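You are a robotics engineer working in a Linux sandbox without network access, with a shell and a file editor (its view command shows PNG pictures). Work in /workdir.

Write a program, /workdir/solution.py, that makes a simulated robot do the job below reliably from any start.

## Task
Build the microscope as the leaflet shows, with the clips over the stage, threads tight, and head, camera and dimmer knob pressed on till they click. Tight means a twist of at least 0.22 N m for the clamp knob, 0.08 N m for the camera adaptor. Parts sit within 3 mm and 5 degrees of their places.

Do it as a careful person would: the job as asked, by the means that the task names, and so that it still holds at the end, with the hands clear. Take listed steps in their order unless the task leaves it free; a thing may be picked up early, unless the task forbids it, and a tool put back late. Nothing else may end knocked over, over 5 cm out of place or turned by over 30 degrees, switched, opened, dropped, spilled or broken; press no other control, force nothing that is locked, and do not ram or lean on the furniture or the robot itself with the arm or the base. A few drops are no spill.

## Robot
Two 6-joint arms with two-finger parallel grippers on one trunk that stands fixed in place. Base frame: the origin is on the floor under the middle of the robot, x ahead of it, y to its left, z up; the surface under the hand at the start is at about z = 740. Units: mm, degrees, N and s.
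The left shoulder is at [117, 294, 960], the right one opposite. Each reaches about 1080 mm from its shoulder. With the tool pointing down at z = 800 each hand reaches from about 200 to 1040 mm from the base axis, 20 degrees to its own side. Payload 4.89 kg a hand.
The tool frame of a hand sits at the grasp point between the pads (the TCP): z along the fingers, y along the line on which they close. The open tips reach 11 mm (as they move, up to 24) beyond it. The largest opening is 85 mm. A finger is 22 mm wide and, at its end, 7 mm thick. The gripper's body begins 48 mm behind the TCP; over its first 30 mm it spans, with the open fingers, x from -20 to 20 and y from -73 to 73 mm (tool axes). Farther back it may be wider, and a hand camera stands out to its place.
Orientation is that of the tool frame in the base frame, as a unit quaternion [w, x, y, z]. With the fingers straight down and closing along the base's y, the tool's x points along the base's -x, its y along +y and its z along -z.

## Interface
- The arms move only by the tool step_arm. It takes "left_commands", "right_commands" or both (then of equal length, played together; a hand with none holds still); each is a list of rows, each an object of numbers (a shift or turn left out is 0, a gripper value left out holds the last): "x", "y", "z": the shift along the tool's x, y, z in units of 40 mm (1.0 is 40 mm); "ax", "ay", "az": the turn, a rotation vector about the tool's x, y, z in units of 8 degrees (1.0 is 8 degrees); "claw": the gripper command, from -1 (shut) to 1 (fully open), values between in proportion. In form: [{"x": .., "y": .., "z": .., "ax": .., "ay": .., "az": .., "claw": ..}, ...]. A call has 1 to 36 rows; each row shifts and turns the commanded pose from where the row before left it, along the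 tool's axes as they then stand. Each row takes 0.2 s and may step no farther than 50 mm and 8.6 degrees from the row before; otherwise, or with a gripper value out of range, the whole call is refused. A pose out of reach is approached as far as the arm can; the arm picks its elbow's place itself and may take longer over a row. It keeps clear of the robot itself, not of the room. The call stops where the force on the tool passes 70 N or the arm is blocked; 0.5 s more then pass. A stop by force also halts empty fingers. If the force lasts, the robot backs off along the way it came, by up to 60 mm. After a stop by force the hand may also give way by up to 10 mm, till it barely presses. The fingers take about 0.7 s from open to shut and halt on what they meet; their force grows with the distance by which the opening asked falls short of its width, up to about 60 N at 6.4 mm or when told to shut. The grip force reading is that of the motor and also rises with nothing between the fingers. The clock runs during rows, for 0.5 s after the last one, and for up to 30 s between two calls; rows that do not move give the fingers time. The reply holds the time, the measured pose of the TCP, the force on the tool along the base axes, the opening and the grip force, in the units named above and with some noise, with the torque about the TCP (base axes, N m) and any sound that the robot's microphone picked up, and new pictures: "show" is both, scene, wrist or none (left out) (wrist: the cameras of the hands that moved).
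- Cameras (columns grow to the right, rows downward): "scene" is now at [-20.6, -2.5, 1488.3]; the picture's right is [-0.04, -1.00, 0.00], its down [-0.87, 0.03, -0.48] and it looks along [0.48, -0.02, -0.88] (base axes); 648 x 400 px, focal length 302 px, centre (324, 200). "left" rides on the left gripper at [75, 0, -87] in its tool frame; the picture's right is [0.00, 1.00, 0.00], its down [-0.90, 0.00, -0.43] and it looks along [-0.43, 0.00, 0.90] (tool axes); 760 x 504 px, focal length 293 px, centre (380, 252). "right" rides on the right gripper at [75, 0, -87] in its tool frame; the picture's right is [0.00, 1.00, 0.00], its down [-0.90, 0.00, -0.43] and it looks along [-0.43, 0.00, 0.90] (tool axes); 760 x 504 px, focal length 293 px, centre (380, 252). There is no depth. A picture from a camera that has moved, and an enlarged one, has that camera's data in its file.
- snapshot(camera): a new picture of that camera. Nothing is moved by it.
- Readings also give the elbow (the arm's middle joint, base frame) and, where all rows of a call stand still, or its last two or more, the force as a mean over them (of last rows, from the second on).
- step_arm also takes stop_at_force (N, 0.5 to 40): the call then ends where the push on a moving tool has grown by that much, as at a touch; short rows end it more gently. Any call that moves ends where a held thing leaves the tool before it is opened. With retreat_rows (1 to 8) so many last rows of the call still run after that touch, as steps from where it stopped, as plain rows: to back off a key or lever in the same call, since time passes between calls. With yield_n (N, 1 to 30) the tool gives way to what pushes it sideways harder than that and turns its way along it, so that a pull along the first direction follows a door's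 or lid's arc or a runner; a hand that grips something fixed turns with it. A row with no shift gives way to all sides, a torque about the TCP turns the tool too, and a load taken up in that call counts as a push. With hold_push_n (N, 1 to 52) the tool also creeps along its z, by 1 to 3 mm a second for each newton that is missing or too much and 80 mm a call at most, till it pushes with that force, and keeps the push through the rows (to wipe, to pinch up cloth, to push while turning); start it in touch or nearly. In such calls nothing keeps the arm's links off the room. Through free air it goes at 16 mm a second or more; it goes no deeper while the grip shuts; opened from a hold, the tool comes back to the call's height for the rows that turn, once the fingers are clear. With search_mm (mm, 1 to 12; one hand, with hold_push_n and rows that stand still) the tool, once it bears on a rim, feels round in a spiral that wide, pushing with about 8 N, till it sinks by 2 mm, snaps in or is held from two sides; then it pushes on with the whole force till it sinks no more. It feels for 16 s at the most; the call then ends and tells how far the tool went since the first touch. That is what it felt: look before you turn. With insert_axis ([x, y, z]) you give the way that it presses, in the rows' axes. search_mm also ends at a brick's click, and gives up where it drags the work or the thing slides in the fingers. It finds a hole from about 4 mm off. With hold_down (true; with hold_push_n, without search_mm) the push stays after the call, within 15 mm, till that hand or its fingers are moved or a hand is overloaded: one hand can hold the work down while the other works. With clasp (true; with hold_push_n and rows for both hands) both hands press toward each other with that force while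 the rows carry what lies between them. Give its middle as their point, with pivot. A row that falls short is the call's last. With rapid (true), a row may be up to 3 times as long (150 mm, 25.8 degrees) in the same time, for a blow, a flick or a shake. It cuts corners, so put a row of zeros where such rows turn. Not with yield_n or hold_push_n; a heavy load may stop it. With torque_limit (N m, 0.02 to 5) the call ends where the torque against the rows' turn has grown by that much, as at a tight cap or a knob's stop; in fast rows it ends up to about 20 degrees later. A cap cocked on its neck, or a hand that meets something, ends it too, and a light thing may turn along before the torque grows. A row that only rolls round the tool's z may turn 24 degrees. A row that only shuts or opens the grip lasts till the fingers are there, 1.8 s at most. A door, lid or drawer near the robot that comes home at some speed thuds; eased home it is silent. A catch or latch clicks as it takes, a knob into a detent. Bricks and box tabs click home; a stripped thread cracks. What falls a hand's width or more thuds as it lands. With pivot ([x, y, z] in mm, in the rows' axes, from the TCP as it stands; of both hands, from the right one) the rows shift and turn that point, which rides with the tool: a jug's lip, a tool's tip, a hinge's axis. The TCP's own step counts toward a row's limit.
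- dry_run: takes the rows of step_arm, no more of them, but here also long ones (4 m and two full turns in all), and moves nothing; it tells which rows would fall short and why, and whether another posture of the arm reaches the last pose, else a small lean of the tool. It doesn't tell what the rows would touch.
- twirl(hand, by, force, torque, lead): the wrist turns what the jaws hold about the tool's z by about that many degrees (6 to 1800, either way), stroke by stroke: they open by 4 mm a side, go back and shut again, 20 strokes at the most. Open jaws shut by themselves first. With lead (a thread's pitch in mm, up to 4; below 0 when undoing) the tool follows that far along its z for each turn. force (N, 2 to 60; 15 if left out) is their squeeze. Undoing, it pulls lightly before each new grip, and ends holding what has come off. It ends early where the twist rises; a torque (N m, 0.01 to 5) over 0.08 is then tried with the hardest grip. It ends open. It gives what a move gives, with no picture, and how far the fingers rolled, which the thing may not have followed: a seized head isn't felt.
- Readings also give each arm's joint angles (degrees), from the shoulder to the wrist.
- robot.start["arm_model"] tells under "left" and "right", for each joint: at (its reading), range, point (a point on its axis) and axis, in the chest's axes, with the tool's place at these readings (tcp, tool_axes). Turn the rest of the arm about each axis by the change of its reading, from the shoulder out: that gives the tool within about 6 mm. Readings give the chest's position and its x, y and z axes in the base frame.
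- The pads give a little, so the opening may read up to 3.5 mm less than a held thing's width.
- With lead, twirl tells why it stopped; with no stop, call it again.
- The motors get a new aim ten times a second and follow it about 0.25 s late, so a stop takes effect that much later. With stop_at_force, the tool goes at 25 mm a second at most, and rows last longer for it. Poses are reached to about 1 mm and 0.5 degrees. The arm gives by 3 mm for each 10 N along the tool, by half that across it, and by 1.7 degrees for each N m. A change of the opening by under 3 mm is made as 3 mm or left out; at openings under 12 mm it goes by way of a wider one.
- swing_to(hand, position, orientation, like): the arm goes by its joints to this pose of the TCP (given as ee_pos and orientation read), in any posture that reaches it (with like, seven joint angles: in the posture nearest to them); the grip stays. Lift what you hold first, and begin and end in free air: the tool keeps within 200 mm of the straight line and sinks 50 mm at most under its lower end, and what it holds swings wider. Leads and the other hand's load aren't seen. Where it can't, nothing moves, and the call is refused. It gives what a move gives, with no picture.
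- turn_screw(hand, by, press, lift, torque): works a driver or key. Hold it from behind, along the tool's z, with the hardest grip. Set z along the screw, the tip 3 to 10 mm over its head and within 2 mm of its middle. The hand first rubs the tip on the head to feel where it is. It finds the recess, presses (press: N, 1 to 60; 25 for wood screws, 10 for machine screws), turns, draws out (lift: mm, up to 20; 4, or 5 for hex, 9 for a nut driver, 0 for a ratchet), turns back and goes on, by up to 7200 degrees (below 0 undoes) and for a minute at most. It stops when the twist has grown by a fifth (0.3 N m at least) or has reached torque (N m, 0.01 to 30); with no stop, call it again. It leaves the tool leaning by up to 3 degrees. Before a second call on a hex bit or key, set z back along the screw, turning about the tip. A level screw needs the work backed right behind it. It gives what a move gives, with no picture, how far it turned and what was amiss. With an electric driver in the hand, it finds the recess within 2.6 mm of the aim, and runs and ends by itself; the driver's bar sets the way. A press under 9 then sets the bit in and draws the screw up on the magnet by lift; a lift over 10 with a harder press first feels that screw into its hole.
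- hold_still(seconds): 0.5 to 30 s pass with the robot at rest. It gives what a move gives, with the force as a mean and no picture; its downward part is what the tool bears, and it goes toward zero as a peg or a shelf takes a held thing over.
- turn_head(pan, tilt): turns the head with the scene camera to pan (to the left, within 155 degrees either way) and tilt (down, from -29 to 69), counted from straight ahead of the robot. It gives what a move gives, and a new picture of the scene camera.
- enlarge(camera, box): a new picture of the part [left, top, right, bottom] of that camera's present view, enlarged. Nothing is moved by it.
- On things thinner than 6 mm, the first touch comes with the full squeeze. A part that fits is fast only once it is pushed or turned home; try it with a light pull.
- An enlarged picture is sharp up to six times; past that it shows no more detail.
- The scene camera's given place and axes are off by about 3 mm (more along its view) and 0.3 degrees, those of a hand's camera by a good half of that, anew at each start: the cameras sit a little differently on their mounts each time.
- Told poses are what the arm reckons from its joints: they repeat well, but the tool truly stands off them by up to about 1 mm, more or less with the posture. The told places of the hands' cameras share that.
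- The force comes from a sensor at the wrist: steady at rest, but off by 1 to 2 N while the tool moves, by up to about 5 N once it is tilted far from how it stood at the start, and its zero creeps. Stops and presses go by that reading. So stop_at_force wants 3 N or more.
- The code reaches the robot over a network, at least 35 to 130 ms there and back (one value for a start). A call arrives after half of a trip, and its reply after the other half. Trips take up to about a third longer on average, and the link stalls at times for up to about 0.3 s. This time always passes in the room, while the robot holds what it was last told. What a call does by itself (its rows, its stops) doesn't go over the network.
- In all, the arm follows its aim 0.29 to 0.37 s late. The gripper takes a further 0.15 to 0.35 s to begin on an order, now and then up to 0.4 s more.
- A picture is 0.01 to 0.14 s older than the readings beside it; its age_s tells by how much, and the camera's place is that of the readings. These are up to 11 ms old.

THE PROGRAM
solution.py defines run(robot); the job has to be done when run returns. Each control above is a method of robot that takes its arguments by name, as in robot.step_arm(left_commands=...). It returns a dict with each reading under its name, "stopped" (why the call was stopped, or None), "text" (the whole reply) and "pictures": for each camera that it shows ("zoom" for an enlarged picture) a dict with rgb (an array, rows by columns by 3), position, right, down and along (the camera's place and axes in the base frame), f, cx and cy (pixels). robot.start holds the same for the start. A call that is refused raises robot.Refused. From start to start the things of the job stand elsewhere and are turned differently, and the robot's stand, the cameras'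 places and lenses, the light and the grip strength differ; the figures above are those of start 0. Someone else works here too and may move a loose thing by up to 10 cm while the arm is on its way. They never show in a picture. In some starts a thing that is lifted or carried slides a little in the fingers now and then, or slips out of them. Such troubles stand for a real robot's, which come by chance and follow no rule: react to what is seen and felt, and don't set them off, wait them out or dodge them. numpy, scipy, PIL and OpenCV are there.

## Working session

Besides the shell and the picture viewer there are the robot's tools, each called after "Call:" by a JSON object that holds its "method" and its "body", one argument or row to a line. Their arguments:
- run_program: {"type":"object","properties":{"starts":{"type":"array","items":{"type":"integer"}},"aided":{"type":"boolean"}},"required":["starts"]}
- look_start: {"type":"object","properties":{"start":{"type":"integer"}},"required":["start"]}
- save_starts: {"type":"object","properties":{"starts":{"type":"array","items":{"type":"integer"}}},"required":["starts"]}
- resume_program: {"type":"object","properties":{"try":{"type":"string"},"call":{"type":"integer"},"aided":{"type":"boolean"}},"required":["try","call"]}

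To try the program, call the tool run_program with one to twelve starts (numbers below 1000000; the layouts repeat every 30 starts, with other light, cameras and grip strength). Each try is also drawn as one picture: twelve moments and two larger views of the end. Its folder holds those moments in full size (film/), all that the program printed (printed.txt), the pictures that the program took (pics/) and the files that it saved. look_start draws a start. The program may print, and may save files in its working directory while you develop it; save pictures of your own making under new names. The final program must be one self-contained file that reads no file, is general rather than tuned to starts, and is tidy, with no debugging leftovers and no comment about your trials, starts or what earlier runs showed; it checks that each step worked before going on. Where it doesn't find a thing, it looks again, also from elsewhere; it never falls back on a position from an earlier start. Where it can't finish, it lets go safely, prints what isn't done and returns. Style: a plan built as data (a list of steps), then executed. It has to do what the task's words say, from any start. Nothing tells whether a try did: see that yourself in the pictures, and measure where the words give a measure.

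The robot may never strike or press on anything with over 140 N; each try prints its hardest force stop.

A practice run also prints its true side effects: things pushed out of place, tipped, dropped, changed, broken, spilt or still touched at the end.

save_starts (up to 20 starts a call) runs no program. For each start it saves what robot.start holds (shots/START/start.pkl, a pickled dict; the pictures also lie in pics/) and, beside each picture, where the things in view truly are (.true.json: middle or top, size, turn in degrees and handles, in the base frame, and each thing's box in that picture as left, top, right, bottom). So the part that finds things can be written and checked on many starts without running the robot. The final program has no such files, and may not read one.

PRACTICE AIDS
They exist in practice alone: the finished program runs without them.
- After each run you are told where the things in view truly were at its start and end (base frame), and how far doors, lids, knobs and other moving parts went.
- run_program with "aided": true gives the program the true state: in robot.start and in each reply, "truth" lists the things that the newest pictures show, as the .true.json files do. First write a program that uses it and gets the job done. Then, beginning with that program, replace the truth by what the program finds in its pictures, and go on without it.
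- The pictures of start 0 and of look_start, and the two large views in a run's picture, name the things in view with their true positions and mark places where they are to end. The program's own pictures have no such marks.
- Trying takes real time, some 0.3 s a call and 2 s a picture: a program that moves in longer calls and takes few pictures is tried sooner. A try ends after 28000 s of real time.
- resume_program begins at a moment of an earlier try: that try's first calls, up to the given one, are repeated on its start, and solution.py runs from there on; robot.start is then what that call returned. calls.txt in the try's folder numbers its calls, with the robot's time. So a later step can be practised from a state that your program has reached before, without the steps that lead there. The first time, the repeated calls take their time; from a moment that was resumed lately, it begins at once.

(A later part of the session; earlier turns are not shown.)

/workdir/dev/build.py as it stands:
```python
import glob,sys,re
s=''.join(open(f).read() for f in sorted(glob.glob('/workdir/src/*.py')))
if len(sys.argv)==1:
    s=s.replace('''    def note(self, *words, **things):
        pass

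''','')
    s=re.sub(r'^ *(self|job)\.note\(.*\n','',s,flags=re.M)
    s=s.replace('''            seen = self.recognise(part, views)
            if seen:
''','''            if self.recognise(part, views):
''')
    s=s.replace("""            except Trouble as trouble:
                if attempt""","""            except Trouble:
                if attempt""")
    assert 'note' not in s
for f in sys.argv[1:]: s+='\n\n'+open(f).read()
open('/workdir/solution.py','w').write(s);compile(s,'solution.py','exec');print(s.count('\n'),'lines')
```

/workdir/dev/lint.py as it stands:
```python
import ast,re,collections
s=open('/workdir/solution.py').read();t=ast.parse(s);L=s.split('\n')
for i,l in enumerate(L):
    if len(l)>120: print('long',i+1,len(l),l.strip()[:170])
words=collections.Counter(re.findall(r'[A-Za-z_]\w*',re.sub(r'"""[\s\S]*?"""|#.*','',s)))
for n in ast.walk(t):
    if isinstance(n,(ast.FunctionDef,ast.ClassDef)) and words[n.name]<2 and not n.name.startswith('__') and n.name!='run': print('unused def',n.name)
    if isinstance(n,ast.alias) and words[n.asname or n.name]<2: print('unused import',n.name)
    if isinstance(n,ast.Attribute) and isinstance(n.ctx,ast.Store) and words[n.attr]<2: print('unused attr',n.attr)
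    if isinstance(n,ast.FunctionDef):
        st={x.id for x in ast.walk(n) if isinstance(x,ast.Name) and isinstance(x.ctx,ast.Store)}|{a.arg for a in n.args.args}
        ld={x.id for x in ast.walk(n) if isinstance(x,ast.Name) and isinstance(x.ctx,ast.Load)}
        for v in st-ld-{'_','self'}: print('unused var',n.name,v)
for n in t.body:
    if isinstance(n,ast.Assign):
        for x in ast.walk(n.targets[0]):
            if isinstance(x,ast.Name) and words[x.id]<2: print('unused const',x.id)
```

```bash
cd /workdir && echo '{"bail":3600,"troubles":16}' > tmp/cfg.json && python dev/build.py dev/hooks.py && python dev/lint.py; wc -l solution.py; ls; cat dev/sum.sh; cat dev/lg.sh
```

```text
3102 lines
long 2047 170 self.note("aloft", [(Body(part.shape, f.T).middle.round(), round(f.support, 2)) for f in fits[:4]], views=views, bodies=[Body(part.shape, f.T) for f in fits[:1]])
long 2555 245 self.note("load", [round(f.support, 2) for f in (kept, *fits)], fit.count, apply(fit.T, shape.middle) - held.middle, tool[:3, :3].T @ rotvec(fit.T @ inverse(held.T @ spin
long 2589 243 self.note("check", [round(f.support, 2) for f in fits], fit.count, apply(fit.T, joint) - pivot, rotvec(fit.T @ inverse(seat)), "lean", leaning.support, angle(leaning.T[:3
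long 2640 135 self.note("hover", fit.support, fit.T[:3, 3] - part.T[:3, 3], gap(fit.T, part.T)[1], views=[view], bodies=[Body(shape, fit.T)])
long 2975 141 _K=int(os.getcwd().split('start')[-1]);_CFG=json.load(open('/workdir/tmp/cfg.json'));_LOG=open('log.txt','w');_N=[0,0];_T0=time.time();_TR=[]
long 2976 133 def _f(w): return f'{w:.2f}' if isinstance(w,(float,np.floating)) else '('+' '.join(map(_f,w))+')' if isinstance(w,tuple) else str(w)
long 2984 142 extra=[l for l in r['text'].split('\n') if l.strip() and not re.match(r'(t|left_[\w ]*|right_[\w ]*|chest [\w ]*|head pan, tilt):',l)]
long 2995 122 for p in view.project(apply(b.T,t.local))[0]: cv2.circle(im,(int(p[0]*16),int(p[1]*16)),20,c,-1,cv2.LINE_AA,4)
long 2998 177 return dict(furniture=[(b.shape.name,b.T) for b in self.furniture],loose=[(b.shape.name,b.T) for b in self.loose],built={k:(b.shape.name,b.T) for k,b in self.built.items(
long 2999 175 mounts=[(c.mount,c.tint,c.seat) for c in(self.head,self.arms[0].camera,self.arms[1].camera)],aims=[a.aim for a in self.arms],todo=[s.name for s in self.todo],call=_N[0],
long 3000 154 loads=[a.load and (a.load.shape.name,a.load.T) for a in self.arms],state={k:x for k,x in self.state.items() if k not in('pictures','text','truth')})
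long 3003 312 m=move;words+=(m.arm.side,'w',m.hold.width,'open',m.opening,'cost',m.cost,'slants',slant_of(np.array([m.start@m.grasp,m.goal@m.grasp])).round(),'tip',apply(m.grasp,[0,0,t
long 3006 133 c=[t for t in self.state.get('truth') or [] if t['name']==bodies[0].shape.name and 'centre' in t];mid=sum(bodies[0].bounds)/2
long 3007 407 if c: t=min(c,key=lambda t:np.linalg.norm(mid-t['centre']));words+=('ERR',(mid-t['centre']).round(1),'tilt',round(angle(bodies[0].T[:3,2],Z)),t.get('tilt'),*(['yaw',round
long 3011 194 im=_overlay(v,list(bodies));cv2.putText(im,f'{_N[1]} {words[0]} {self.todo[0].name if self.todo else ""}',(5,28),0,.9,(255,255,0),2);cv2.imwrite(f'n{_N[1]:03d}_{i}.jpg',i
long 3012 371 pickle.dump(dict(words=words,truth=self.state.get('truth'),prior=prior and prior.T,job=_state(self),bodies=[(b.shape.name,b.T) for b in bodies],views=[dict(cam=v.camera.n
long 3021 134 job.furniture=[B(x) for x in S['furniture']];job.loose=[B(x) for x in S['loose']];job.built={k:B(x) for k,x in S['built'].items()}
long 3037 248 _ts(self,names,views,spurned);_log(' stock',len(self.loose),'of',len(names),f't {self.state["t"]:.0f}',[(p.shape.name,*map(int,p.middle),round(angle(p.T[:3,2],Z))) for p 
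long 3043 139 S=pickle.load(open(_CFG['resume'],'rb'));S=S.get('job',S);_restore(self,S);self.state.update(self.robot.real_start);_N[0]=S['call']
long 3067 132 step.seat=true;self.loose.remove(part);self.built[step.name]=part;part.T=self.seat(step);self.falls.append(self.base.middle)
long 3079 150 part=self.part;m=Planner(self,part,[part.T],self.stations(part,align(unit(u),Z),self.free_spots(part),2.),HOVER).best();_log('LAY',u,m and m.cost)
long 3095 131 start=pickle.load(open(os.path.dirname(_CFG['resume'])+'/start.pkl','rb'));real_start=robot.start;Refused=robot.Refused
unused var run Refused
unused var run start
unused var run real_start
unused var __getattr__ s
3102 solution.py
dev
pics
runs
shots
solution.py
src
start0
tile.py
tmp
#!/bin/bash
# dev/sum.sh NNN
for d in $(ls -d /workdir/runs/$1_start* | sort -t t -k3 -n); do echo "=== $(basename $d) $(grep '^== ' $d/log.txt | tail -n1) | $(tail -n1 $d/log.txt) | $(cat $d/printed.txt | tr '\n' ' ' | cut -c1-200)"; awk '/^== /{s=$2} /TROUBLE|stock|JOLT|LAY|prepare|microscope|Error|heard: (thud|crack)|thud/{print "  [" s "]" $0}' $d/log.txt | cut -c1-${W:-150}; done
#!/bin/bash
# dev/lg.sh RUN [from [to]]
sed -E 's/stopped in row ([0-9]+) \([a-z]+ hand\): the force on the tool changed by as much as was asked[^|]*\|.*(heard: .*)?/touch@\1/; s/(left|right) joints allow a turn about the tool.s z of: \[[^]]*\]( \/ )?//; s/  +/ /g' runs/$1/log.txt | grep -v '^ *\(File\|~\|\^\|Traceback\|self\.\|try\|job\.\|raise\)' | cut -c1-${W:-260} | sed -n "${2:-1},${3:-\$}p"
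```

```bash
cd /workdir && cat src/l_job.py
```

```text
# ---------------------------------------------------------------------------
# Doing the steps
# ---------------------------------------------------------------------------

SEATED = 2.3        # a part that is no higher than this above its seat sits in it,
ASKEW = 3.0         # unless it leans by more than this;
CAUGHT = 10.0       # one that leans by more than this has to come out again
PITCH = 1.25
CLICK = "snap"      # what the microphone calls it


def span_for(shape):
    return float(np.clip(2.2 * shape.radius + 50, 100, 200))


def leaning_fit(shape, level_pose, caught_pose, views, screens, pivot):
    """The best fit of a part that leans a little, or much because one side has caught; leaning counts against it."""
    fits = [fit_edges(shape, turned(T, turn(bearing(side), tilt), pivot), views, screens, reach, prior, pivot=pivot)
            for T, tilt, sides, reach, prior in ((level_pose, 4, 4, 3.0, slack((0.7, 0.7, 1.5), (2.0, 2.0, 1.5))),
                                                 (caught_pose, 16, 6, 4.0, slack((1.5, 1.5, 2.0), (6.0, 6.0, 1.5))))
            for side in range(0, 360, 360 // sides)]
    for fit in fits:
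        fit.support -= 0.005 * max(angle(fit.T[:3, 2], Z) - 4, 0)
    return max(fits, key=lambda fit: fit.support)


def on_the_table(part):
    """Where to look first for a part that has fallen."""
    return moved(part.T, (TABLE_TOP + 20 - part.middle[2]) * Z)


class Job(Scheme):
    def __init__(self, robot):
        super().__init__(robot)
        self.todo = list(PLAN)
        self.part = self.move = None        # the part at hand, and how it is being moved
        self.fast = False                   # it has been pressed home, or its thread is tight
        self.presses = 0
        self.falls = []                     # where parts have fallen
        self.doubts = []

    def note(self, *words, **things):
        pass

    # -- Looking

    def restock(self, views=(), spurned=()):
        self.take_stock([step.shape.name for step in self.todo], views, spurned)

    def examine(self, part, views):
        """Add close pictures of a loose part to the views till they show just how it lies; False if they don't."""
        for count in (3, 2):
            views += self.look_round(part.middle, count, 150 + part.shape.radius, span_for(part.shape) + 50,
                                     eyes=[view.eye for view in views], part=part)
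            seen = bool(views) and self.recognise(part, views)
            self.note("inspect", seen, views=views, bodies=[part])
            if seen:
                return True
        return False

    def inspect(self, step):
        """Choose a loose part for the step, and find out just how it lies."""
        for attempt in range(6):
            parts = [part for part in self.loose if part.shape is step.shape]
            if self.part not in parts:
                self.part = min(parts, key=lambda part: np.linalg.norm(part.middle - self.mouth(step)), default=None)
            views = []
            if self.part is not None and self.examine(self.part, views):
                return
            if self.part is not None and attempt % 2 == 0 and self.seek(self.part):
                continue
            if self.part is None:
                self.part = Body(step.shape, self.base.T)
                self.loose.append(self.part)
            if attempt > 3 or not self.seek_aloft(self.part):
                self.restock(views)
        raise Missing(f"no {step.shape.name} is to be seen")

    def sight(self, arm, part, point):
        """Close pictures of a part at the microscope, which is first put where the arm's camera shows it."""
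        views, span = [], span_for(part.shape) + 10
        for looker in [looker for looker in (arm, arm.other) if not looker.parked and looker.faces(point)]:
            close = looker.look(point, span + 10 * len(views))
            if views:
                views.append(self.line_up(close, [part], point))
                continue
            wide = looker.look((point + self.base.middle) / 2, 330)
            fit = self.track([wide], [part], self.base.middle, math.inf, 10.0, level(5, 2))
            if fit.support < FAINT and fit.count > 30:
                raise Displaced("the microscope is no longer where it was")
            self.track([close], [part], point, 50, 4.0, level(1.2, 0.5))
            views.append(close)
        return views

    def see_load(self, arm, views):
        """Find how the part lies between the fingers; it may have slid."""
        held, tool, hold = arm.held, arm.tool, self.move.hold
        shape, screens, spin = held.shape, self.screens_for(held), np.eye(4)
        if hold.soft:
            shape = shape.squashed((arm.opening + 0.3) / hold.width)
            spin = inverse(held.T) @ frame(held.T[:3, 2], tool[:3, 1], held.T[:3, 3])
        pinch = apply(tool, (0, 0, tip_reach(arm.opening) - 5))
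        down = -unit(Z - tool[2, 1] * tool[:3, 1])
        across = np.cross(down, tool[:3, 1])
        slides = np.array([moved(turned(held.T, turn(tool[:3, 1], tip), pinch), sunk * down + aside * across)
                           for tip in range(-24, 25, 6) for aside in range(-4, 5, 2) for sunk in range(-6, 19, 2)])
        search = Search(views, self.tops())
        search.assume(self.bodies)
        slides = [*slides[np.argsort(-search.marks(held.shape, slides)[0])[:5]],
                  *(moved(held.T, sunk * down) for sunk in range(0, 21, 4))]
        shifts = np.array((1.0, 0.3 if hold.soft else 0.7, 1.2))
        roll = 3.0 if hold.across == ALL_ROUND and not hold.soft else 0.7
        kept = fit_edges(shape, held.T @ spin, views, screens, 3.0, slack(shifts, (0.5, 0.8, roll), tool))
        fits = [fit_edges(shape, T @ spin, views, screens, 3.0, slack(1.7 * shifts, (0.7, 3.0, roll), tool))
                for T in slides]
        slid = max(fits, key=lambda fit: fit.support)
        fit = slid if slid.support > (1.2 if len(views) > 1 else 1.6) * kept.support else kept
        self.note("load", [round(f.support, 2) for f in (kept, *fits)], fit.count, apply(fit.T, shape.middle) - held.middle, tool[:3, :3].T @ rotvec(fit.T @ inverse(held.T @ spin)), views=views, bodies=[Body(shape, fit.T), *screens], prior=held)
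        if fit.support < 0.13 and fit.count > 60:
            raise Trouble(f"the {shape.name} doesn't show between the fingers")
        arm.load.T = inverse(tool) @ fit.T @ inverse(spin)

    def at_seat(self, step):
        """Whether the part at hand was last seen or left at its seat."""
        if self.part is None:
            return False
        return np.linalg.norm((apply(self.part.T, (step.axis, 0, 0)) - self.mouth(step))[:2]) < 25

    def see_at_seat(self, step):
        """How high above its seat pictures show the part at hand; None if it isn't there."""
        if not self.at_seat(step):
            return None
        part, shape, joint = self.part, step.shape, (step.axis, 0, 0)
        arm = self.nearest_arm(part.middle) if self.move is None else self.move.arm
        for attempt in range(3):
            spin = turn(Z, heading(part.T[:3, 0]) - heading(self.seat(step)[:3, 0]))
            if (attempt or self.move is None) and not self.look_round(
                    apply(self.seat(step), shape.middle), 1, 170 + shape.radius, 300, arm,
                    [(arm.tool @ arm.camera.seat)[:3, 3]], part):
                break
            views = self.sight(arm, part, apply(self.seat(step) @ spin, shape.middle))
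            if not views:
                continue
            seat = self.seat(step)
            seat = seat @ spin if step.swivels else min(shape.copies(seat), key=lambda T: gap(T, part.T)[1])
            screens, pivot = self.screens_for(Body(shape, seat), part), apply(seat, joint)
            fits = [fit_edges(shape, shift(z=height) @ seat, views, screens, 3.0,
                              slack((0.5, 0.5, 1.5), (0.7, 0.7, 5.0 if step.swivels else 1.5)), pivot=pivot)
                    for height in np.linspace(0, step.depth, 2 + min(int(step.depth / 5), 6))]
            fit = max(fits, key=lambda fit: fit.support * (1.15 if fit is fits[0] else 1.0))
            leaning = leaning_fit(shape, fit.T, shift(z=min(step.depth / 2, 4)) @ seat, views, screens, pivot)
            self.note("check", [round(f.support, 2) for f in fits], fit.count, apply(fit.T, joint) - pivot, rotvec(fit.T @ inverse(seat)), "lean", leaning.support, angle(leaning.T[:3, 2], Z), views=views, bodies=[Body(shape, fit.T), *screens])
            if leaning.support > max(1.2 * fit.support, 0.3) and fit.count > 40 and angle(leaning.T[:3, 2], Z) > ASKEW:
                part.T = leaning.T
            elif fit.support > 0.22 and fit.count > 40:
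                yaw = turn(Z, heading(fit.T[:3, 0]) - heading(seat[:3, 0]))
                part.T = shift(z=apply(fit.T, joint)[2] - pivot[2]) @ turned(seat, yaw, pivot)
            else:
                continue
            search = Search(views, self.tops())
            search.assume(self.others(part))
            height = apply(part.T, joint)[2] - pivot[2]
            self.note("colours", search.rate(part).merit, height)
            if height > -SEATED and search.rate(part).merit > Search.BELIED:
                return height
        part.T = on_the_table(part)
        return None

    def see_swivelled(self, step, part):
        """By how many degrees a part that sits in its hole points off its place; its far end tells."""
        shape, screens, views = part.shape, self.screens_for(part), []
        far_end = np.linalg.norm(shape.edges[:, :2], axis=1) > shape.radius / 3
        for _ in range(3):
            views += [self.line_up(view, [part], part.middle) for view in self.look_round(
                part.middle, 2, 200, 170, eyes=[view.eye for view in views], part=part)]
            if not views:
                break
            seat, search = self.seat(step), Search(views, self.tops())
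            search.assume(self.others(part))
            spins = np.array([seat @ turn(Z, yaw) for yaw in range(0, 360, 3)])
            marks = search.marks(shape, spins)[0]
            peaks = np.flatnonzero(marks == ndimage.maximum_filter1d(marks, 9, mode="wrap"))
            fits = [fit_edges(shape, T, views, screens, 3.0, slack(0.5, (0.3, 0.3, 5.0)), pivot=seat[:3, 3]).T
                    for T in (part.T, *spins[peaks[np.argsort(-marks[peaks])[:3]]])]
            supports = [support_for(Body(shape, T), views, screens, far_end) for T in fits]
            by = wrap(heading(fits[np.argmax(supports)][:3, 0]) - heading(seat[:3, 0]))
            self.note("review", np.round(supports, 2), by, views=views, bodies=[Body(shape, seat @ turn(Z, by))])
            if max(supports) > 0.28:
                part.T = seat @ turn(Z, by)
                return abs(by)
        raise Trouble(f"it doesn't show which way the {step.name} points")

    # -- Handling

    def take(self, move):
        arm, part, shape = move.arm, self.part, self.part.shape
        self.move = move
        self.note("move", move=move)
        arm.other.park()
        arm.travel(part.T @ move.grasp @ shift(z=-BACK), move.opening)
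        view = arm.look(part.middle, span_for(shape))
        fit = fit_edges(shape, part.T, [view], self.screens_for(part), 2.5, slack(0.6, 0.7))
        self.note("hover", fit.support, fit.T[:3, 3] - part.T[:3, 3], gap(fit.T, part.T)[1], views=[view], bodies=[Body(shape, fit.T)])
        if fit.support < (0.12 if self.mishaps else 0.17) and fit.count > 40:
            raise Trouble(f"the {shape.name} is no longer where it was")
        part.T = fit.T
        grasp = part.T @ move.grasp
        arm.ease(grasp @ shift(z=-28), 50)
        arm.ease(grasp, stop_at_force=8)
        if gap(arm.tool, grasp)[0] > 2.5:
            raise Hindered(f"the fingers met something on their way to the {shape.name}")
        width = arm.grip(move.hold.closed)
        self.note("grip", width, move.hold.width, arm.read("gripper_force"), arm.read("force"))
        if not move.hold.fits(width, arm.read("gripper_force")):
            arm.grip(move.opening)
            raise Trouble(f"the fingers did not close on the {shape.name} as expected")
        self.loose.remove(part)
        arm.load = Body(shape, inverse(arm.tool) @ part.T)
        arm.load.T[1, 3] -= apply(arm.load.T @ move.hold.at, (0, 0, (move.hold.low + move.hold.high) / 2))[1]

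    def draw_out(self, by):
        """Lift the held part, unless it resists."""
        arm = self.move.arm
        if arm.slide(moved(arm.aim, by * Z), 25, stop_at_force=8)["stopped"]:
            arm.slide(arm.tool, 25)
            self.let_go()
            raise Trouble(f"the {self.part.shape.name} sticks where it is")

    def let_go(self):
        """Open the fingers as far as there is room, and draw back; the part counts as loose again."""
        arm, hold = self.move.arm, self.move.hold
        self.part.T, arm.load = arm.held.T, None
        self.loose.append(self.part)
        way = between(arm.aim, arm.aim @ shift(z=-BACK), np.linspace(0, 1, 5))
        narrow, wide = (hand_room(way, hold.opened(more), self.bodies, far=3.0).min() for more in (NARROW, WIDE))
        arm.grip(hold.opened(WIDE if wide > narrow - 0.2 else NARROW))
        arm.slide(arm.aim @ shift(z=-BACK), 60)

    def put_down(self, goal):
        arm = self.move.arm
        arm.travel(shift(z=HOVER) @ goal @ inverse(arm.load.T))
        if not arm.ease(shift(z=8) @ goal @ inverse(arm.load.T), 20, stop_at_force=4)["stopped"]:
            arm.ease(shift(z=-1.5) @ goal @ inverse(arm.load.T), 10, stop_at_force=4)
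        self.let_go()

    def carry(self, goal):
        """Bring the load to a pose; it stays low, and rises beside the microscope, far from the table's edges."""
        arm = self.move.arm
        start, load = arm.aim, arm.held.middle
        spots = apply(self.base.T, [(x, y, 0) for x in (10, 50, 90) for y in (120, 150, 190, -120, -150, -190)])
        if goal[2, 3] > start[2, 3] + 70 and np.linalg.norm((spots - load)[:, :2], axis=1).min() > 40:
            stops = np.array([moved(start, (*(spot - load)[:2], rise)) for spot in spots for rise in (0, 25, 50)])
            way, rest = (np.linalg.norm((stops - T)[:, :2, 3], axis=1) for T in (start, goal))
            self.go_to_best(arm, stops[way < way.min() + 120], (way + rest + 2 * stops[:, 2, 3])[way < way.min() + 120])
        arm.travel(goal)

    def insert(self, step, spin):
        """Bring the held part down into its seat, as far as a light push takes it; False if it stays out."""
        arm = self.move.arm

        def tool_at(height):
            return shift(z=height) @ self.seat(step) @ spin @ inverse(arm.load.T)

        def height():
            return float(apply(arm.held.T, (step.axis, 0, 0))[2] - self.seat(step)[2, 3])

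        self.carry(tool_at(step.depth + HOVER))
        held, mouth = arm.held, self.mouth(step)
        stops = [tool_at(0) @ turn(Z, yaw) for yaw in range(0, 360, 60 if step.torque else 360)]
        marks = np.concatenate([held.skin[::len(held.shape.skin) // 16], np.tile(mouth + 3 * Z, (6, 1))])
        self.watch(arm, marks, [*stops, tool_at(0) @ shift(z=-BACK - 30)])
        views = self.sight(arm, held, (mouth + held.middle) / 2)
        if views:
            self.see_load(arm, views)
        if not arm.ease(tool_at(step.depth + 6), 25, stop_at_force=5)["stopped"]:
            arm.ease(tool_at(max(step.depth - 18, -1)), 10, stop_at_force=5)
        self.note("touch", height(), step.depth, arm.read("force"))
        if self.move.hold.soft and height() < step.depth:       # it springs round as it starts on, which is felt too
            arm.ease(tool_at(-1), 10, stop_at_force=5)
            self.note("on", height(), arm.read("force"), arm.opening)
        entered = max(step.depth - SEATED, step.depth / 2)
        enough = entered if step.clicks or step.torque else min(entered, SEATED)
        for width in (0, 3, 6) if height() < entered else (3, 6):
            if width:
                arm.play([], wait=3, hold_push_n=10, search_mm=width, insert_axis=[float(v) for v in -arm.tool[2, :3]])
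                self.note("searched", height(), arm.read("force"))
            if height() < entered and not step.torque:
                arm.slide(moved(arm.aim, -(height() + 8) * Z), 25 if height() > 20 else 10, stop_at_force=14)
                self.note("down", height(), arm.read("force"))
            if height() < enough:
                return True
        arm.slide(moved(arm.aim, (step.depth + HOVER - height()) * Z), 30)
        return False

    def screw(self, step):
        """Turn the held part till the twist at the wrist is half as much again as its thread needs."""
        arm = self.move.arm
        for _ in range(3):
            reply = self.call("twirl", hand=arm.side, by=1260, force=25, torque=1.5 * step.torque, lead=PITCH)
            arm.aim = arm.tool
            self.note("twirl", arm.held.T[2, 3] - self.seat(step)[2, 3], arm.read("moment"))
            self.fast = "rose to the torque" in reply["text"]
            if self.fast or "hold nothing" in reply["text"]:
                break

    def press(self, step):
        """Press the part home with the finger tips: a soft one lightly on its rim, others till they click."""
        opening, force, speeds, beyond = (0, 40, (8, 16, 25), 20) if step.clicks else (24, 5, (5,), self.presses - 0.4)
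        arm, top = self.move.arm, apply(self.seat(step), (0, 0, step.press))
        above = frame(-Z, (self.move.goal @ self.move.grasp)[:3, 1], top + (step.depth + 4 + tip_reach(opening)) * Z)
        arm.travel(moved(above, 25 * Z))
        arm.grip(opening)
        self.presses += 1
        for speed in speeds:
            arm.ease(above, 40)
            arm.ease(moved(above, -(step.depth + 4 + beyond) * Z), speed, stop_at_force=force)
            self.note("pressed", arm.tool[2, 3] - tip_reach(opening) - top[2], self.sounds, arm.read("force"))
            if CLICK in self.sounds:
                break
        arm.slide(moved(above, 15 * Z), 50)
        arm.grip(WIDEST)

    def take_at_seat(self, step):
        for slant in sorted({min(step.slant, 15), step.slant}):
            move = Planner(self, self.part, [self.part.T], step.shape.copies(self.seat(step)), 2.0, slant).best()
            if move is not None:
                return self.take(move)
        raise Trouble(f"there is no room to turn the {step.name}")

    def tighten(self, step, height):
        """Take a threaded part anew and screw it on; if it has bound too high, it is first turned back."""
        self.take_at_seat(step)
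        if self.fast and height > SEATED:
            turns = max(step.depth - height, 1) / PITCH
            self.call("twirl", hand=self.move.arm.side, by=-360 * turns, force=25, lead=-PITCH)
        self.screw(step)
        self.let_go()

    def swivel(self, step):
        """Turn a part in its hole till it points as it should."""
        self.take_at_seat(step)
        self.draw_out(2.5)
        arm, seat = self.move.arm, self.seat(step)
        by = wrap(heading(seat[:3, 0]) - heading(arm.held.T[:3, 0]))
        arcs = [np.array([turned(arm.aim, turn(Z, yaw), seat[:3, 3])
                          for yaw in np.linspace(0, way, 2 + int(abs(way) / 6))])
                for way in (by, by - math.copysign(360, by))]
        rooms = [np.minimum(hand_room(arc, arm.opening, self.bodies), arm.elbow_room(arc, self.bodies)) for arc in arcs]
        costs = [np.abs(np.diff(arm.joints(arc), axis=0)).sum() + 1e3 * (room < 0).sum()
                 for arc, room in zip(arcs, rooms)]
        arm.play(arcs[np.argmin(costs)][1:])
        arm.slide(moved(arm.aim, -8 * Z), 10, stop_at_force=8)
        self.let_go()

    def bring(self, step, height=None):
        """Take the part at hand (from so high in its seat) and put it in, or else down where it can be taken better."""
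        move, seat = self.plan_move(step, self.part), self.seat(step)
        self.take(move)
        self.draw_out(30 if height is None else step.depth + HOVER - height)
        self.fast, self.presses, self.sounds = False, 0, ""
        if gap(move.goal, seat)[0] > 1:
            self.put_down(move.goal)
            return
        if not any(self.insert(step, inverse(seat) @ move.goal) for _ in range(2)):
            raise Trouble(f"the {step.name} would not go in")
        if step.torque:
            self.screw(step)
        self.let_go()

    def make_room(self):
        """Put a neighbour of the part at hand aside; False if there is none that can be moved."""
        gaps = {other: other.distance(self.part.skin).min() for other in without(self.loose, [self.part])}
        for other in sorted(gaps, key=gaps.get):
            move = gaps[other] < 40 and self.examine(other, []) and self.plan_aside(other)
            if move:
                self.part = other
                self.take(move)
                self.draw_out(30)
                self.put_down(move.goal)
                return True
        return False

    # -- Working through the plan

    def advance(self, step):
        """Look how far the step has got, and do what comes next; True if nothing is left to do."""
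        left_there, height = self.at_seat(step), self.see_at_seat(step)
        if height is None:
            self.inspect(step)
            if left_there and not self.at_seat(step) and step.onto in LOOSE_FITS:
                self.redo(LOOSE_FITS[step.onto])        # it may have come off as well
            else:
                self.bring(step)
            return False
        self.fast |= step.clicks and CLICK in self.sounds
        lean = angle(self.part.T[:3, 2], Z)
        entered, sits = height < step.depth - SEATED and lean < CAUGHT, height < SEATED and lean < ASKEW
        home = sits and (self.fast or not (step.clicks or step.torque))
        if entered and not home and step.press and self.presses < 3 and self.move is not None:
            self.press(step)
        elif entered and not home and step.torque:
            self.tighten(step, height)
        elif not sits:
            self.bring(step, height)
        elif step.swivels and self.see_swivelled(step, self.part) > 2.5:
            self.swivel(step)
        else:
            return True
        return False

    def recover(self, step, troubles):
        """Get the hands empty and clear after the last of the troubles, and avoid the same move from now on."""
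        trouble, move = troubles[-1], self.move
        self.note("TROUBLE", trouble)
        if move is not None:
            self.mishaps += [(move.arm, T @ move.grasp) for T in (move.start, move.goal)]
        for arm in self.arms:
            if arm.load is not None and isinstance(trouble, Dropped):
                self.let_go()
                self.part.T = on_the_table(self.part)
                self.falls.append(self.part.middle)
            elif arm.load is None and arm.room(arm.aim[None])[0] < 15:
                arm.slide(arm.aim @ shift(z=-BACK), 50)
        if isinstance(trouble, Displaced):
            self.find_microscope()
        if move is not None and move.arm.load is not None:
            self.put_down(move.start)
        again = sum(type(earlier) is type(trouble) for earlier in troubles) % 2 == 0
        if again and isinstance(trouble, Hindered) and not self.at_seat(step):
            self.restock()
        if again and isinstance(trouble, Cramped) and not self.make_room():
            self.restock(spurned=[self.part])

    def do(self, step, part=None):
        self.part, self.move, self.mishaps = part, None, []
        self.fast, self.presses, self.sounds = False, 0, ""
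        troubles, handled = [], 0
        for _ in range(20):
            try:
                if len(troubles) > handled:
                    handled = len(troubles)
                    self.recover(step, troubles)
                if self.advance(step):
                    break
            except Exception as trouble:
                if isinstance(trouble, Missing) and any(isinstance(earlier, Missing) for earlier in troubles):
                    raise
                troubles.append(trouble)
        else:
            raise Trouble(troubles[-1] if troubles else f"the {step.name} doesn't come to sit as it should")
        if step.clicks and not self.fast:
            self.doubts.append(f"the {step.name} was pressed hard and looks home, but no click was heard")
        self.part.T[2, 3] = self.seat(step)[2, 3]
        self.loose.remove(self.part)
        self.built[step.name] = self.part
        self.todo.remove(step)

    def redo(self, step):
        """Go over a finished step again; True if its part had to be moved."""
        self.loose.append(self.built.pop(step.name))
        self.todo.insert(0, step)
        self.do(step, self.loose[-1])
        mended, self.part, self.move = self.move is not None, None, None
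        return mended

    def prepare(self):
        for attempt in range(3):
            try:
                self.find_base()
                self.calibrate()
                self.restock()
                return
            except Trouble as trouble:
                self.note("prepare", trouble)
                if attempt == 2:
                    raise

    def turn_back(self, step):
        """Turn a part back if it has been knocked round; True if it was."""
        part = self.built[step.name]
        try:
            return self.see_swivelled(step, part) > 3.5 and self.redo(step)
        except Trouble as trouble:
            self.withdraw()
            self.doubts.append(f"the {step.name} may have been knocked round, and {trouble}")
            self.built[step.name], self.loose, self.todo = part, without(self.loose, [part]), without(self.todo, [step])
            return False

    def review(self):
        """Mend the loose fits that a fall may have upset, and at the end all of them; True if any needed it."""
        falls, anywhere = self.falls, self.thuds > len(self.falls) or not self.todo
        self.falls, self.thuds = [], 0
        done = [step for step in PLAN if step.name in self.built]
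        exposed = [step for step in done if not any(later.onto == step.name for later in done) and (
            anywhere or any(np.linalg.norm((fall - self.mouth(step))[:2]) < 150 for fall in falls))]
        return any([self.turn_back(step) if step.swivels else step.name in LOOSE_FITS and self.redo(step)
                    for step in exposed])

    def work(self):
        while self.todo:
            self.do(self.todo[0])
            for _ in range(3):
                if not self.review():
                    break

    def withdraw(self):
        """Leave nothing in the hands, and the hands clear of the bench."""
        for arm in self.arms:
            with suppress(Trouble):
                if arm.load is not None:
                    self.put_down(self.move.start)
            with suppress(Trouble):
                if arm.load is not None:
                    arm.slide(moved(arm.aim, (TABLE_TOP - arm.held.bounds[0][2]) * Z), 25, stop_at_force=4)
                    self.let_go()
        for arm in self.arms:
            with suppress(Trouble):
                arm.park()


def run(robot):
    job = Job(robot)
    try:
        job.prepare()
        job.work()
    except Exception as trouble:
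        job.note("TROUBLE", trouble)
        print(f"Stopped: {trouble}. Not done: {', '.join(step.name for step in job.todo)}.")
    else:
        print("The microscope is built.")
    job.withdraw()
    for doubt in job.doubts:
        print(f"Not certain: {doubt}.")
```

```bash
cd /workdir && ls runs | sed 's/.*start//' | sort -n | uniq -c | awk '{printf "%s(%s) ", $2, $1}'; echo; ls runs | tail -30; df -h /workdir | tail -1
```

```text
0(9) 1(4) 2(4) 3(6) 4(3) 5(5) 6(4) 7(7) 8(3) 9(2) 10(5) 11(1) 12(1) 13(6) 14(2) 15(1) 16(2) 17(3) 18(2) 19(5) 31(1) 33(1) 35(1) 39(1) 42(1) 44(2) 65(1) 70(1) 71(3) 73(1) 75(1) 76(1) 78(1) 79(1) 
016_start8
016_start9
017_start10
017_start14
017_start15
017_start16
017_start17
017_start7
018_start10
018_start18
018_start33
018_start39
018_start44
018_start7
019_start18
019_start31
019_start35
019_start42
019_start44
019_start7
020_start65
020_start78
021_start70
021_start71
021_start73
021_start75
021_start76
021_start79
022_start71
023_start71
/dev/vda        252G   14G   68G  17% /
```

Call:
{"method": "run_program", "body": {
  "starts": [61,62,64,66,72,74],
  "aided": true
}}

```text
start 61: the program ran to its end; ended at 2034 s after 903 calls; force stops 0; side effects: none; picture: runs/024_start61/film.png
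truly, at the start (base frame, mm): stage plate middle [380.0, 210.0, 756.0], turned -90.0 degrees; stage clip middle [322.0, 189.0, 753.0], turned 58.0 degrees; stage clip middle [450.0, 353.0, 756.0], turned -64.0 degrees; long spacer middle [460.0, 200.0, 770.0], turned -90.0 degrees; short spacer middle [326.0, 297.0, 758.0], turned 142.0 degrees; ring light middle [566.0, 280.0, 764.0], turned -90.0 degrees; focus arm middle [567.0, 353.0, 768.0], turned -90.0 degrees; column washer middle [364.0, 79.0, 754.0], turned 108.0 degrees; zoom body middle [472.0, -79.0, 787.0], turned 63.0 degrees; eye tube middle [708.0, -106.0, 769.0], turned -65.0 degrees; eyepiece middle [374.0, -16.0, 768.0], turned -83.0 degrees; eye cup middle [311.0, 7.0, 756.0], turned -129.0 degrees; eye tube middle [451.0, -180.0, 769.0], turned 89.0 degrees; eyepiece middle [375.0, -182.0, 768.0], turned 149.0 degrees; eye cup middle [362.0, -131.0, 759.0], turned -94.0 degrees; dimmer knob middle [331.0, -62.0, 757.0], turned 52.0 degrees
truly, at the end (base frame, mm): stage plate middle [495.0, 75.0, 774.0], turned -95.0 degrees; stage clip middle [512.0, 110.0, 776.0], turned 151.0 degrees; stage clip middle [513.0, 40.0, 776.0], turned 26.0 degrees; long spacer middle [590.0, 74.0, 792.0], turned -90.0 degrees; short spacer middle [590.0, 74.0, 848.0], turned 180.0 degrees; ring light middle [536.0, 74.0, 826.0], turned -90.0 degrees; focus arm middle [538.0, 74.0, 874.0], turned -90.0 degrees; column washer middle [591.0, 75.0, 896.0], turned 105.0 degrees; zoom body middle [495.0, 69.0, 871.0], turned -91.0 degrees; eye tube middle [479.0, 41.0, 941.0], turned -89.0 degrees; eyepiece middle [479.0, 109.0, 963.0], turned -44.0 degrees; eye cup middle [479.0, 109.0, 982.0], turned -130.0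 degrees; eye tube middle [479.0, 109.0, 941.0], turned 96.0 degrees; eyepiece middle [479.0, 41.0, 963.0], turned 154.0 degrees; eye cup middle [479.0, 41.0, 982.0], turned -98.0 degrees; dimmer knob middle [440.0, 25.0, 780.0], turned 46.0 degrees
The microscope is built.

start 62: the program ran to its end; ended at 2149 s after 916 calls; force stops 0; side effects: none; picture: runs/024_start62/film.png
truly, at the start (base frame, mm): stage plate middle [282.0, -191.0, 756.0], turned -53.0 degrees; stage clip middle [354.0, 196.0, 756.0], turned 83.0 degrees; stage clip middle [289.0, -92.0, 756.0], turned 27.0 degrees; long spacer middle [410.0, 50.0, 770.0], turned -90.0 degrees; short spacer middle [371.0, 100.0, 758.0], turned 176.0 degrees; ring light middle [516.0, 130.0, 764.0], turned -90.0 degrees; focus arm middle [528.0, 242.0, 768.0], turned -69.0 degrees; column washer middle [292.0, 60.0, 754.0], turned 60.0 degrees; zoom body middle [395.0, -224.0, 787.0], turned 0.0 degrees; eye tube middle [621.0, -333.0, 769.0], turned -92.0 degrees; eyepiece middle [464.0, -218.0, 768.0], turned -107.0 degrees; eye cup middle [287.0, -388.0, 759.0], turned 38.0 degrees; eye tube middle [460.0, -286.0, 769.0], turned -35.0 degrees; eyepiece middle [325.0, -283.0, 768.0], turned -112.0 degrees; eye cup middle [477.0, -379.0, 759.0], turned -9.0 degrees; dimmer knob middle [300.0, -44.0, 757.0], turned 52.0 degrees
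truly, at the end (base frame, mm): stage plate middle [445.0, -75.0, 774.0], turned -43.0 degrees; stage clip middle [463.0, -110.0, 776.0], turned 27.0 degrees; stage clip middle [462.0, -39.0, 776.0], turned 152.0 degrees; long spacer middle [540.0, -74.0, 792.0], turned -90.0 degrees; short spacer middle [540.0, -74.0, 848.0], turned -180.0 degrees; ring light middle [487.0, -75.0, 826.0], turned -90.0 degrees; focus arm middle [488.0, -74.0, 874.0], turned -90.0 degrees; zoom body middle [445.0, -80.0, 871.0], turned -90.0 degrees; eye tube middle [430.0, -109.0, 941.0], turned -137.0 degrees; eyepiece middle [429.0, -40.0, 963.0], turned -103.0 degrees; eye cup middle [429.0, -109.0, 982.0], turned 35.0 degrees; eye tube middle [429.0, -40.0, 941.0], turned -34.0 degrees; eyepiece middle [429.0, -109.0, 963.0], turned -103.0 degrees; eye cup middle [429.0, -40.0, 982.0], turned -2.0 degrees; dimmer knob middle [390.0, -125.0, 780.0], turned 45.0 degrees; clamp knob middle [540.0, -74.0, 910.0], turned 91.0 degrees
The microscope is built.

start 64: the program ran to its end; ended at 2410 s after 1002 calls; force stops 0; side effects: none; picture: runs/024_start64/film.png
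truly, at the start (base frame, mm): stage plate middle [409.0, 67.0, 756.0], turned -19.0 degrees; stage clip middle [408.0, 333.0, 755.0], turned -73.0 degrees; stage clip middle [456.0, 260.0, 756.0], turned 99.0 degrees; long spacer middle [457.0, 179.0, 770.0], turned -164.0 degrees; short spacer middle [602.0, 147.0, 758.0], turned -88.0 degrees; ring light middle [616.0, 230.0, 764.0], turned -90.0 degrees; focus arm middle [516.0, 349.0, 766.0], turned -95.0 degrees; column washer middle [674.0, 162.0, 754.0], turned -29.0 degrees; zoom body middle [407.0, -130.0, 787.0], turned -150.0 degrees; eye tube middle [727.0, -186.0, 769.0], turned 114.0 degrees; eyepiece middle [612.0, -256.0, 768.0], turned -26.0 degrees; eye cup middle [583.0, -140.0, 759.0], turned 132.0 degrees; eye tube middle [526.0, -122.0, 769.0], turned -167.0 degrees; eyepiece middle [470.0, -255.0, 770.0], turned -90.0 degrees; eye cup middle [375.0, -224.0, 759.0], turned 89.0 degrees; dimmer knob middle [437.0, 2.0, 757.0], turned 13.0 degrees
truly, at the end (base frame, mm): stage plate middle [545.0, 24.0, 774.0], turned -29.0 degrees; stage clip middle [563.0, -10.0, 776.0], turned 25.0 degrees; stage clip middle [563.0, 60.0, 776.0], turned 152.0 degrees; long spacer middle [640.0, 25.0, 792.0], turned 180.0 degrees; short spacer middle [640.0, 25.0, 848.0], turned -90.0 degrees; ring light middle [587.0, 25.0, 826.0], turned -90.0 degrees; focus arm middle [588.0, 25.0, 874.0], turned -90.0 degrees; column washer middle [641.0, 25.0, 896.0], turned -15.0 degrees; zoom body middle [545.0, 19.0, 871.0], turned -90.0 degrees; eye tube middle [529.0, -9.0, 941.0], turned 118.0 degrees; eyepiece middle [529.0, -8.0, 963.0], turned -24.0 degrees; eye cup middle [529.0, 59.0, 982.0], turned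 116.0 degrees; eye tube middle [529.0, 59.0, 941.0], turned -164.0 degrees; eyepiece middle [529.0, 59.0, 963.0], turned -98.0 degrees; eye cup middle [529.0, -8.0, 982.0], turned 84.0 degrees; dimmer knob middle [490.0, -25.0, 780.0], turned 15.0 degrees
The microscope is built.

start 66: the program ran to its end; ended at 1905 s after 806 calls; force stops 0; side effects: none; picture: runs/024_start66/film.png
truly, at the start (base frame, mm): stage plate middle [418.0, 5.0, 756.0], turned 80.0 degrees; stage clip middle [388.0, 237.0, 755.0], turned -116.0 degrees; stage clip middle [503.0, 240.0, 754.0], turned -72.0 degrees; long spacer middle [469.0, 193.0, 770.0], turned -92.0 degrees; short spacer middle [403.0, -79.0, 758.0], turned 4.0 degrees; ring light middle [616.0, 130.0, 764.0], turned -90.0 degrees; focus arm middle [617.0, 203.0, 768.0], turned -90.0 degrees; column washer middle [542.0, 41.0, 754.0], turned -29.0 degrees; zoom body middle [485.0, -207.0, 787.0], turned -67.0 degrees; eye tube middle [667.0, -351.0, 769.0], turned -133.0 degrees; eyepiece middle [403.0, -278.0, 768.0], turned -20.0 degrees; eye cup middle [361.0, -217.0, 755.0], turned -98.0 degrees; eye tube middle [731.0, -299.0, 769.0], turned 98.0 degrees; eyepiece middle [572.0, -181.0, 768.0], turned -4.0 degrees; eye cup middle [364.0, -381.0, 755.0], turned -37.0 degrees; dimmer knob middle [359.0, -161.0, 752.0], turned 110.0 degrees
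truly, at the end (base frame, mm): stage plate middle [545.0, -75.0, 774.0], turned 68.0 degrees; stage clip middle [562.0, -111.0, 776.0], turned 29.0 degrees; stage clip middle [562.0, -40.0, 776.0], turned 152.0 degrees; long spacer middle [640.0, -75.0, 792.0], turned -90.0 degrees; short spacer middle [640.0, -75.0, 848.0], turned 0.0 degrees; ring light middle [586.0, -75.0, 826.0], turned -90.0 degrees; focus arm middle [588.0, -75.0, 874.0], turned -90.0 degrees; column washer middle [641.0, -75.0, 896.0], turned -34.0 degrees; zoom body middle [545.0, -81.0, 871.0], turned -89.0 degrees; eye tube middle [529.0, -109.0, 941.0], turned -128.0 degrees; eyepiece middle [529.0, -109.0, 963.0], turned -16.0 degrees; eye cup middle [528.0, -42.0, 982.0], turned -107.0 degrees; eye tube middle [529.0, -42.0, 941.0], turned 101.0 degrees; eyepiece middle [528.0, -42.0, 963.0], turned 24.0 degrees; eye cup middle [529.0, -109.0, 982.0], turned -26.0 degrees; dimmer knob middle [490.0, -125.0, 780.0], turned 120.0 degrees
The microscope is built.

start 72: the program ran to its end; ended at 2136 s after 939 calls; force stops 0; side effects: none; picture: runs/024_start72/film.png
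truly, at the start (base frame, mm): stage plate middle [280.0, 110.0, 756.0], turned -90.0 degrees; stage clip middle [259.0, 286.0, 757.0], turned -109.0 degrees; stage clip middle [231.0, 47.0, 756.0], turned -79.0 degrees; long spacer middle [324.0, 270.0, 770.0], turned 44.0 degrees; short spacer middle [421.0, 109.0, 758.0], turned 0.0 degrees; ring light middle [466.0, 180.0, 764.0], turned -90.0 degrees; focus arm middle [467.0, 253.0, 768.0], turned -90.0 degrees; column washer middle [330.0, 191.0, 754.0], turned -152.0 degrees; zoom body middle [245.0, -39.0, 787.0], turned -29.0 degrees; eye tube middle [339.0, -139.0, 769.0], turned 127.0 degrees; eyepiece middle [406.0, -151.0, 768.0], turned -172.0 degrees; eye cup middle [211.0, -123.0, 755.0], turned 16.0 degrees; eye tube middle [503.0, -334.0, 769.0], turned 8.0 degrees; eyepiece middle [252.0, -215.0, 768.0], turned -159.0 degrees; eye cup middle [277.0, -261.0, 759.0], turned -98.0 degrees; dimmer knob middle [594.0, -172.0, 757.0], turned 88.0 degrees
truly, at the end (base frame, mm): stage plate middle [395.0, -25.0, 774.0], turned -96.0 degrees; stage clip middle [413.0, -61.0, 776.0], turned 28.0 degrees; stage clip middle [413.0, 10.0, 776.0], turned 154.0 degrees; long spacer middle [490.0, -25.0, 792.0], turned 90.0 degrees; short spacer middle [490.0, -25.0, 848.0], turned 0.0 degrees; ring light middle [437.0, -25.0, 826.0], turned -90.0 degrees; focus arm middle [438.0, -25.0, 874.0], turned -90.0 degrees; column washer middle [491.0, -25.0, 896.0], turned -159.0 degrees; zoom body middle [395.0, -30.0, 871.0], turned -90.0 degrees; eye tube middle [379.0, 9.0, 941.0], turned 136.0 degrees; eyepiece middle [379.0, 10.0, 963.0], turned 99.0 degrees; eye cup middle [379.0, 10.0, 982.0], turned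 28.0 degrees; eye tube middle [379.0, -58.0, 941.0], turned 11.0 degrees; eyepiece middle [379.0, -58.0, 963.0], turned -177.0 degrees; eye cup middle [379.0, -58.0, 982.0], turned -61.0 degrees; dimmer knob middle [340.0, -75.0, 780.0], turned 85.0 degrees
The microscope is built.

start 74: the program ran to its end; ended at 1947 s after 845 calls; force stops 0; side effects: none; picture: runs/024_start74/film.png
truly, at the start (base frame, mm): stage plate middle [444.0, 172.0, 756.0], turned -117.0 degrees; stage clip middle [384.0, 272.0, 756.0], turned -79.0 degrees; stage clip middle [454.0, 242.0, 756.0], turned -75.0 degrees; long spacer middle [372.0, 23.0, 770.0], turned 19.0 degrees; short spacer middle [525.0, 149.0, 758.0], turned -162.0 degrees; ring light middle [642.0, 342.0, 764.0], turned -167.0 degrees; focus arm middle [504.0, 326.0, 768.0], turned -65.0 degrees; column washer middle [625.0, 154.0, 754.0], turned 154.0 degrees; zoom body middle [495.0, -120.0, 787.0], turned -90.0 degrees; eye tube middle [416.0, -90.0, 769.0], turned 143.0 degrees; eyepiece middle [718.0, -256.0, 768.0], turned -167.0 degrees; eye cup middle [558.0, -288.0, 759.0], turned 160.0 degrees; eye tube middle [410.0, -323.0, 754.0], turned 17.0 degrees; eyepiece middle [498.0, -284.0, 768.0], turned -111.0 degrees; eye cup middle [363.0, -217.0, 756.0], turned 154.0 degrees; dimmer knob middle [563.0, -127.0, 757.0], turned 59.0 degrees
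truly, at the end (base frame, mm): stage plate middle [545.0, 24.0, 774.0], turned -114.0 degrees; stage clip middle [563.0, -10.0, 776.0], turned 26.0 degrees; stage clip middle [563.0, 60.0, 776.0], turned 152.0 degrees; long spacer middle [640.0, 25.0, 792.0], turned 0.0 degrees; short spacer middle [640.0, 25.0, 848.0], turned -180.0 degrees; ring light middle [587.0, 25.0, 826.0], turned -90.0 degrees; focus arm middle [588.0, 25.0, 874.0], turned -90.0 degrees; column washer middle [641.0, 24.0, 896.0], turned 154.0 degrees; zoom body middle [545.0, 20.0, 871.0], turned -90.0 degrees; eye tube middle [529.0, 59.0, 941.0], turned 142.0 degrees; eyepiece middle [529.0, -9.0, 963.0], turned -167.0 degrees; eye cup middle [529.0, -9.0, 982.0], turned -163.0 degrees; eye tube middle [529.0, -9.0, 941.0], turned 84.0 degrees; eyepiece middle [529.0, 59.0, 963.0], turned -105.0 degrees; eye cup middle [529.0, 59.0, 982.0], turned 154.0 degrees; dimmer knob middle [490.0, -25.0, 780.0], turned 56.0 degrees
The microscope is built.
```

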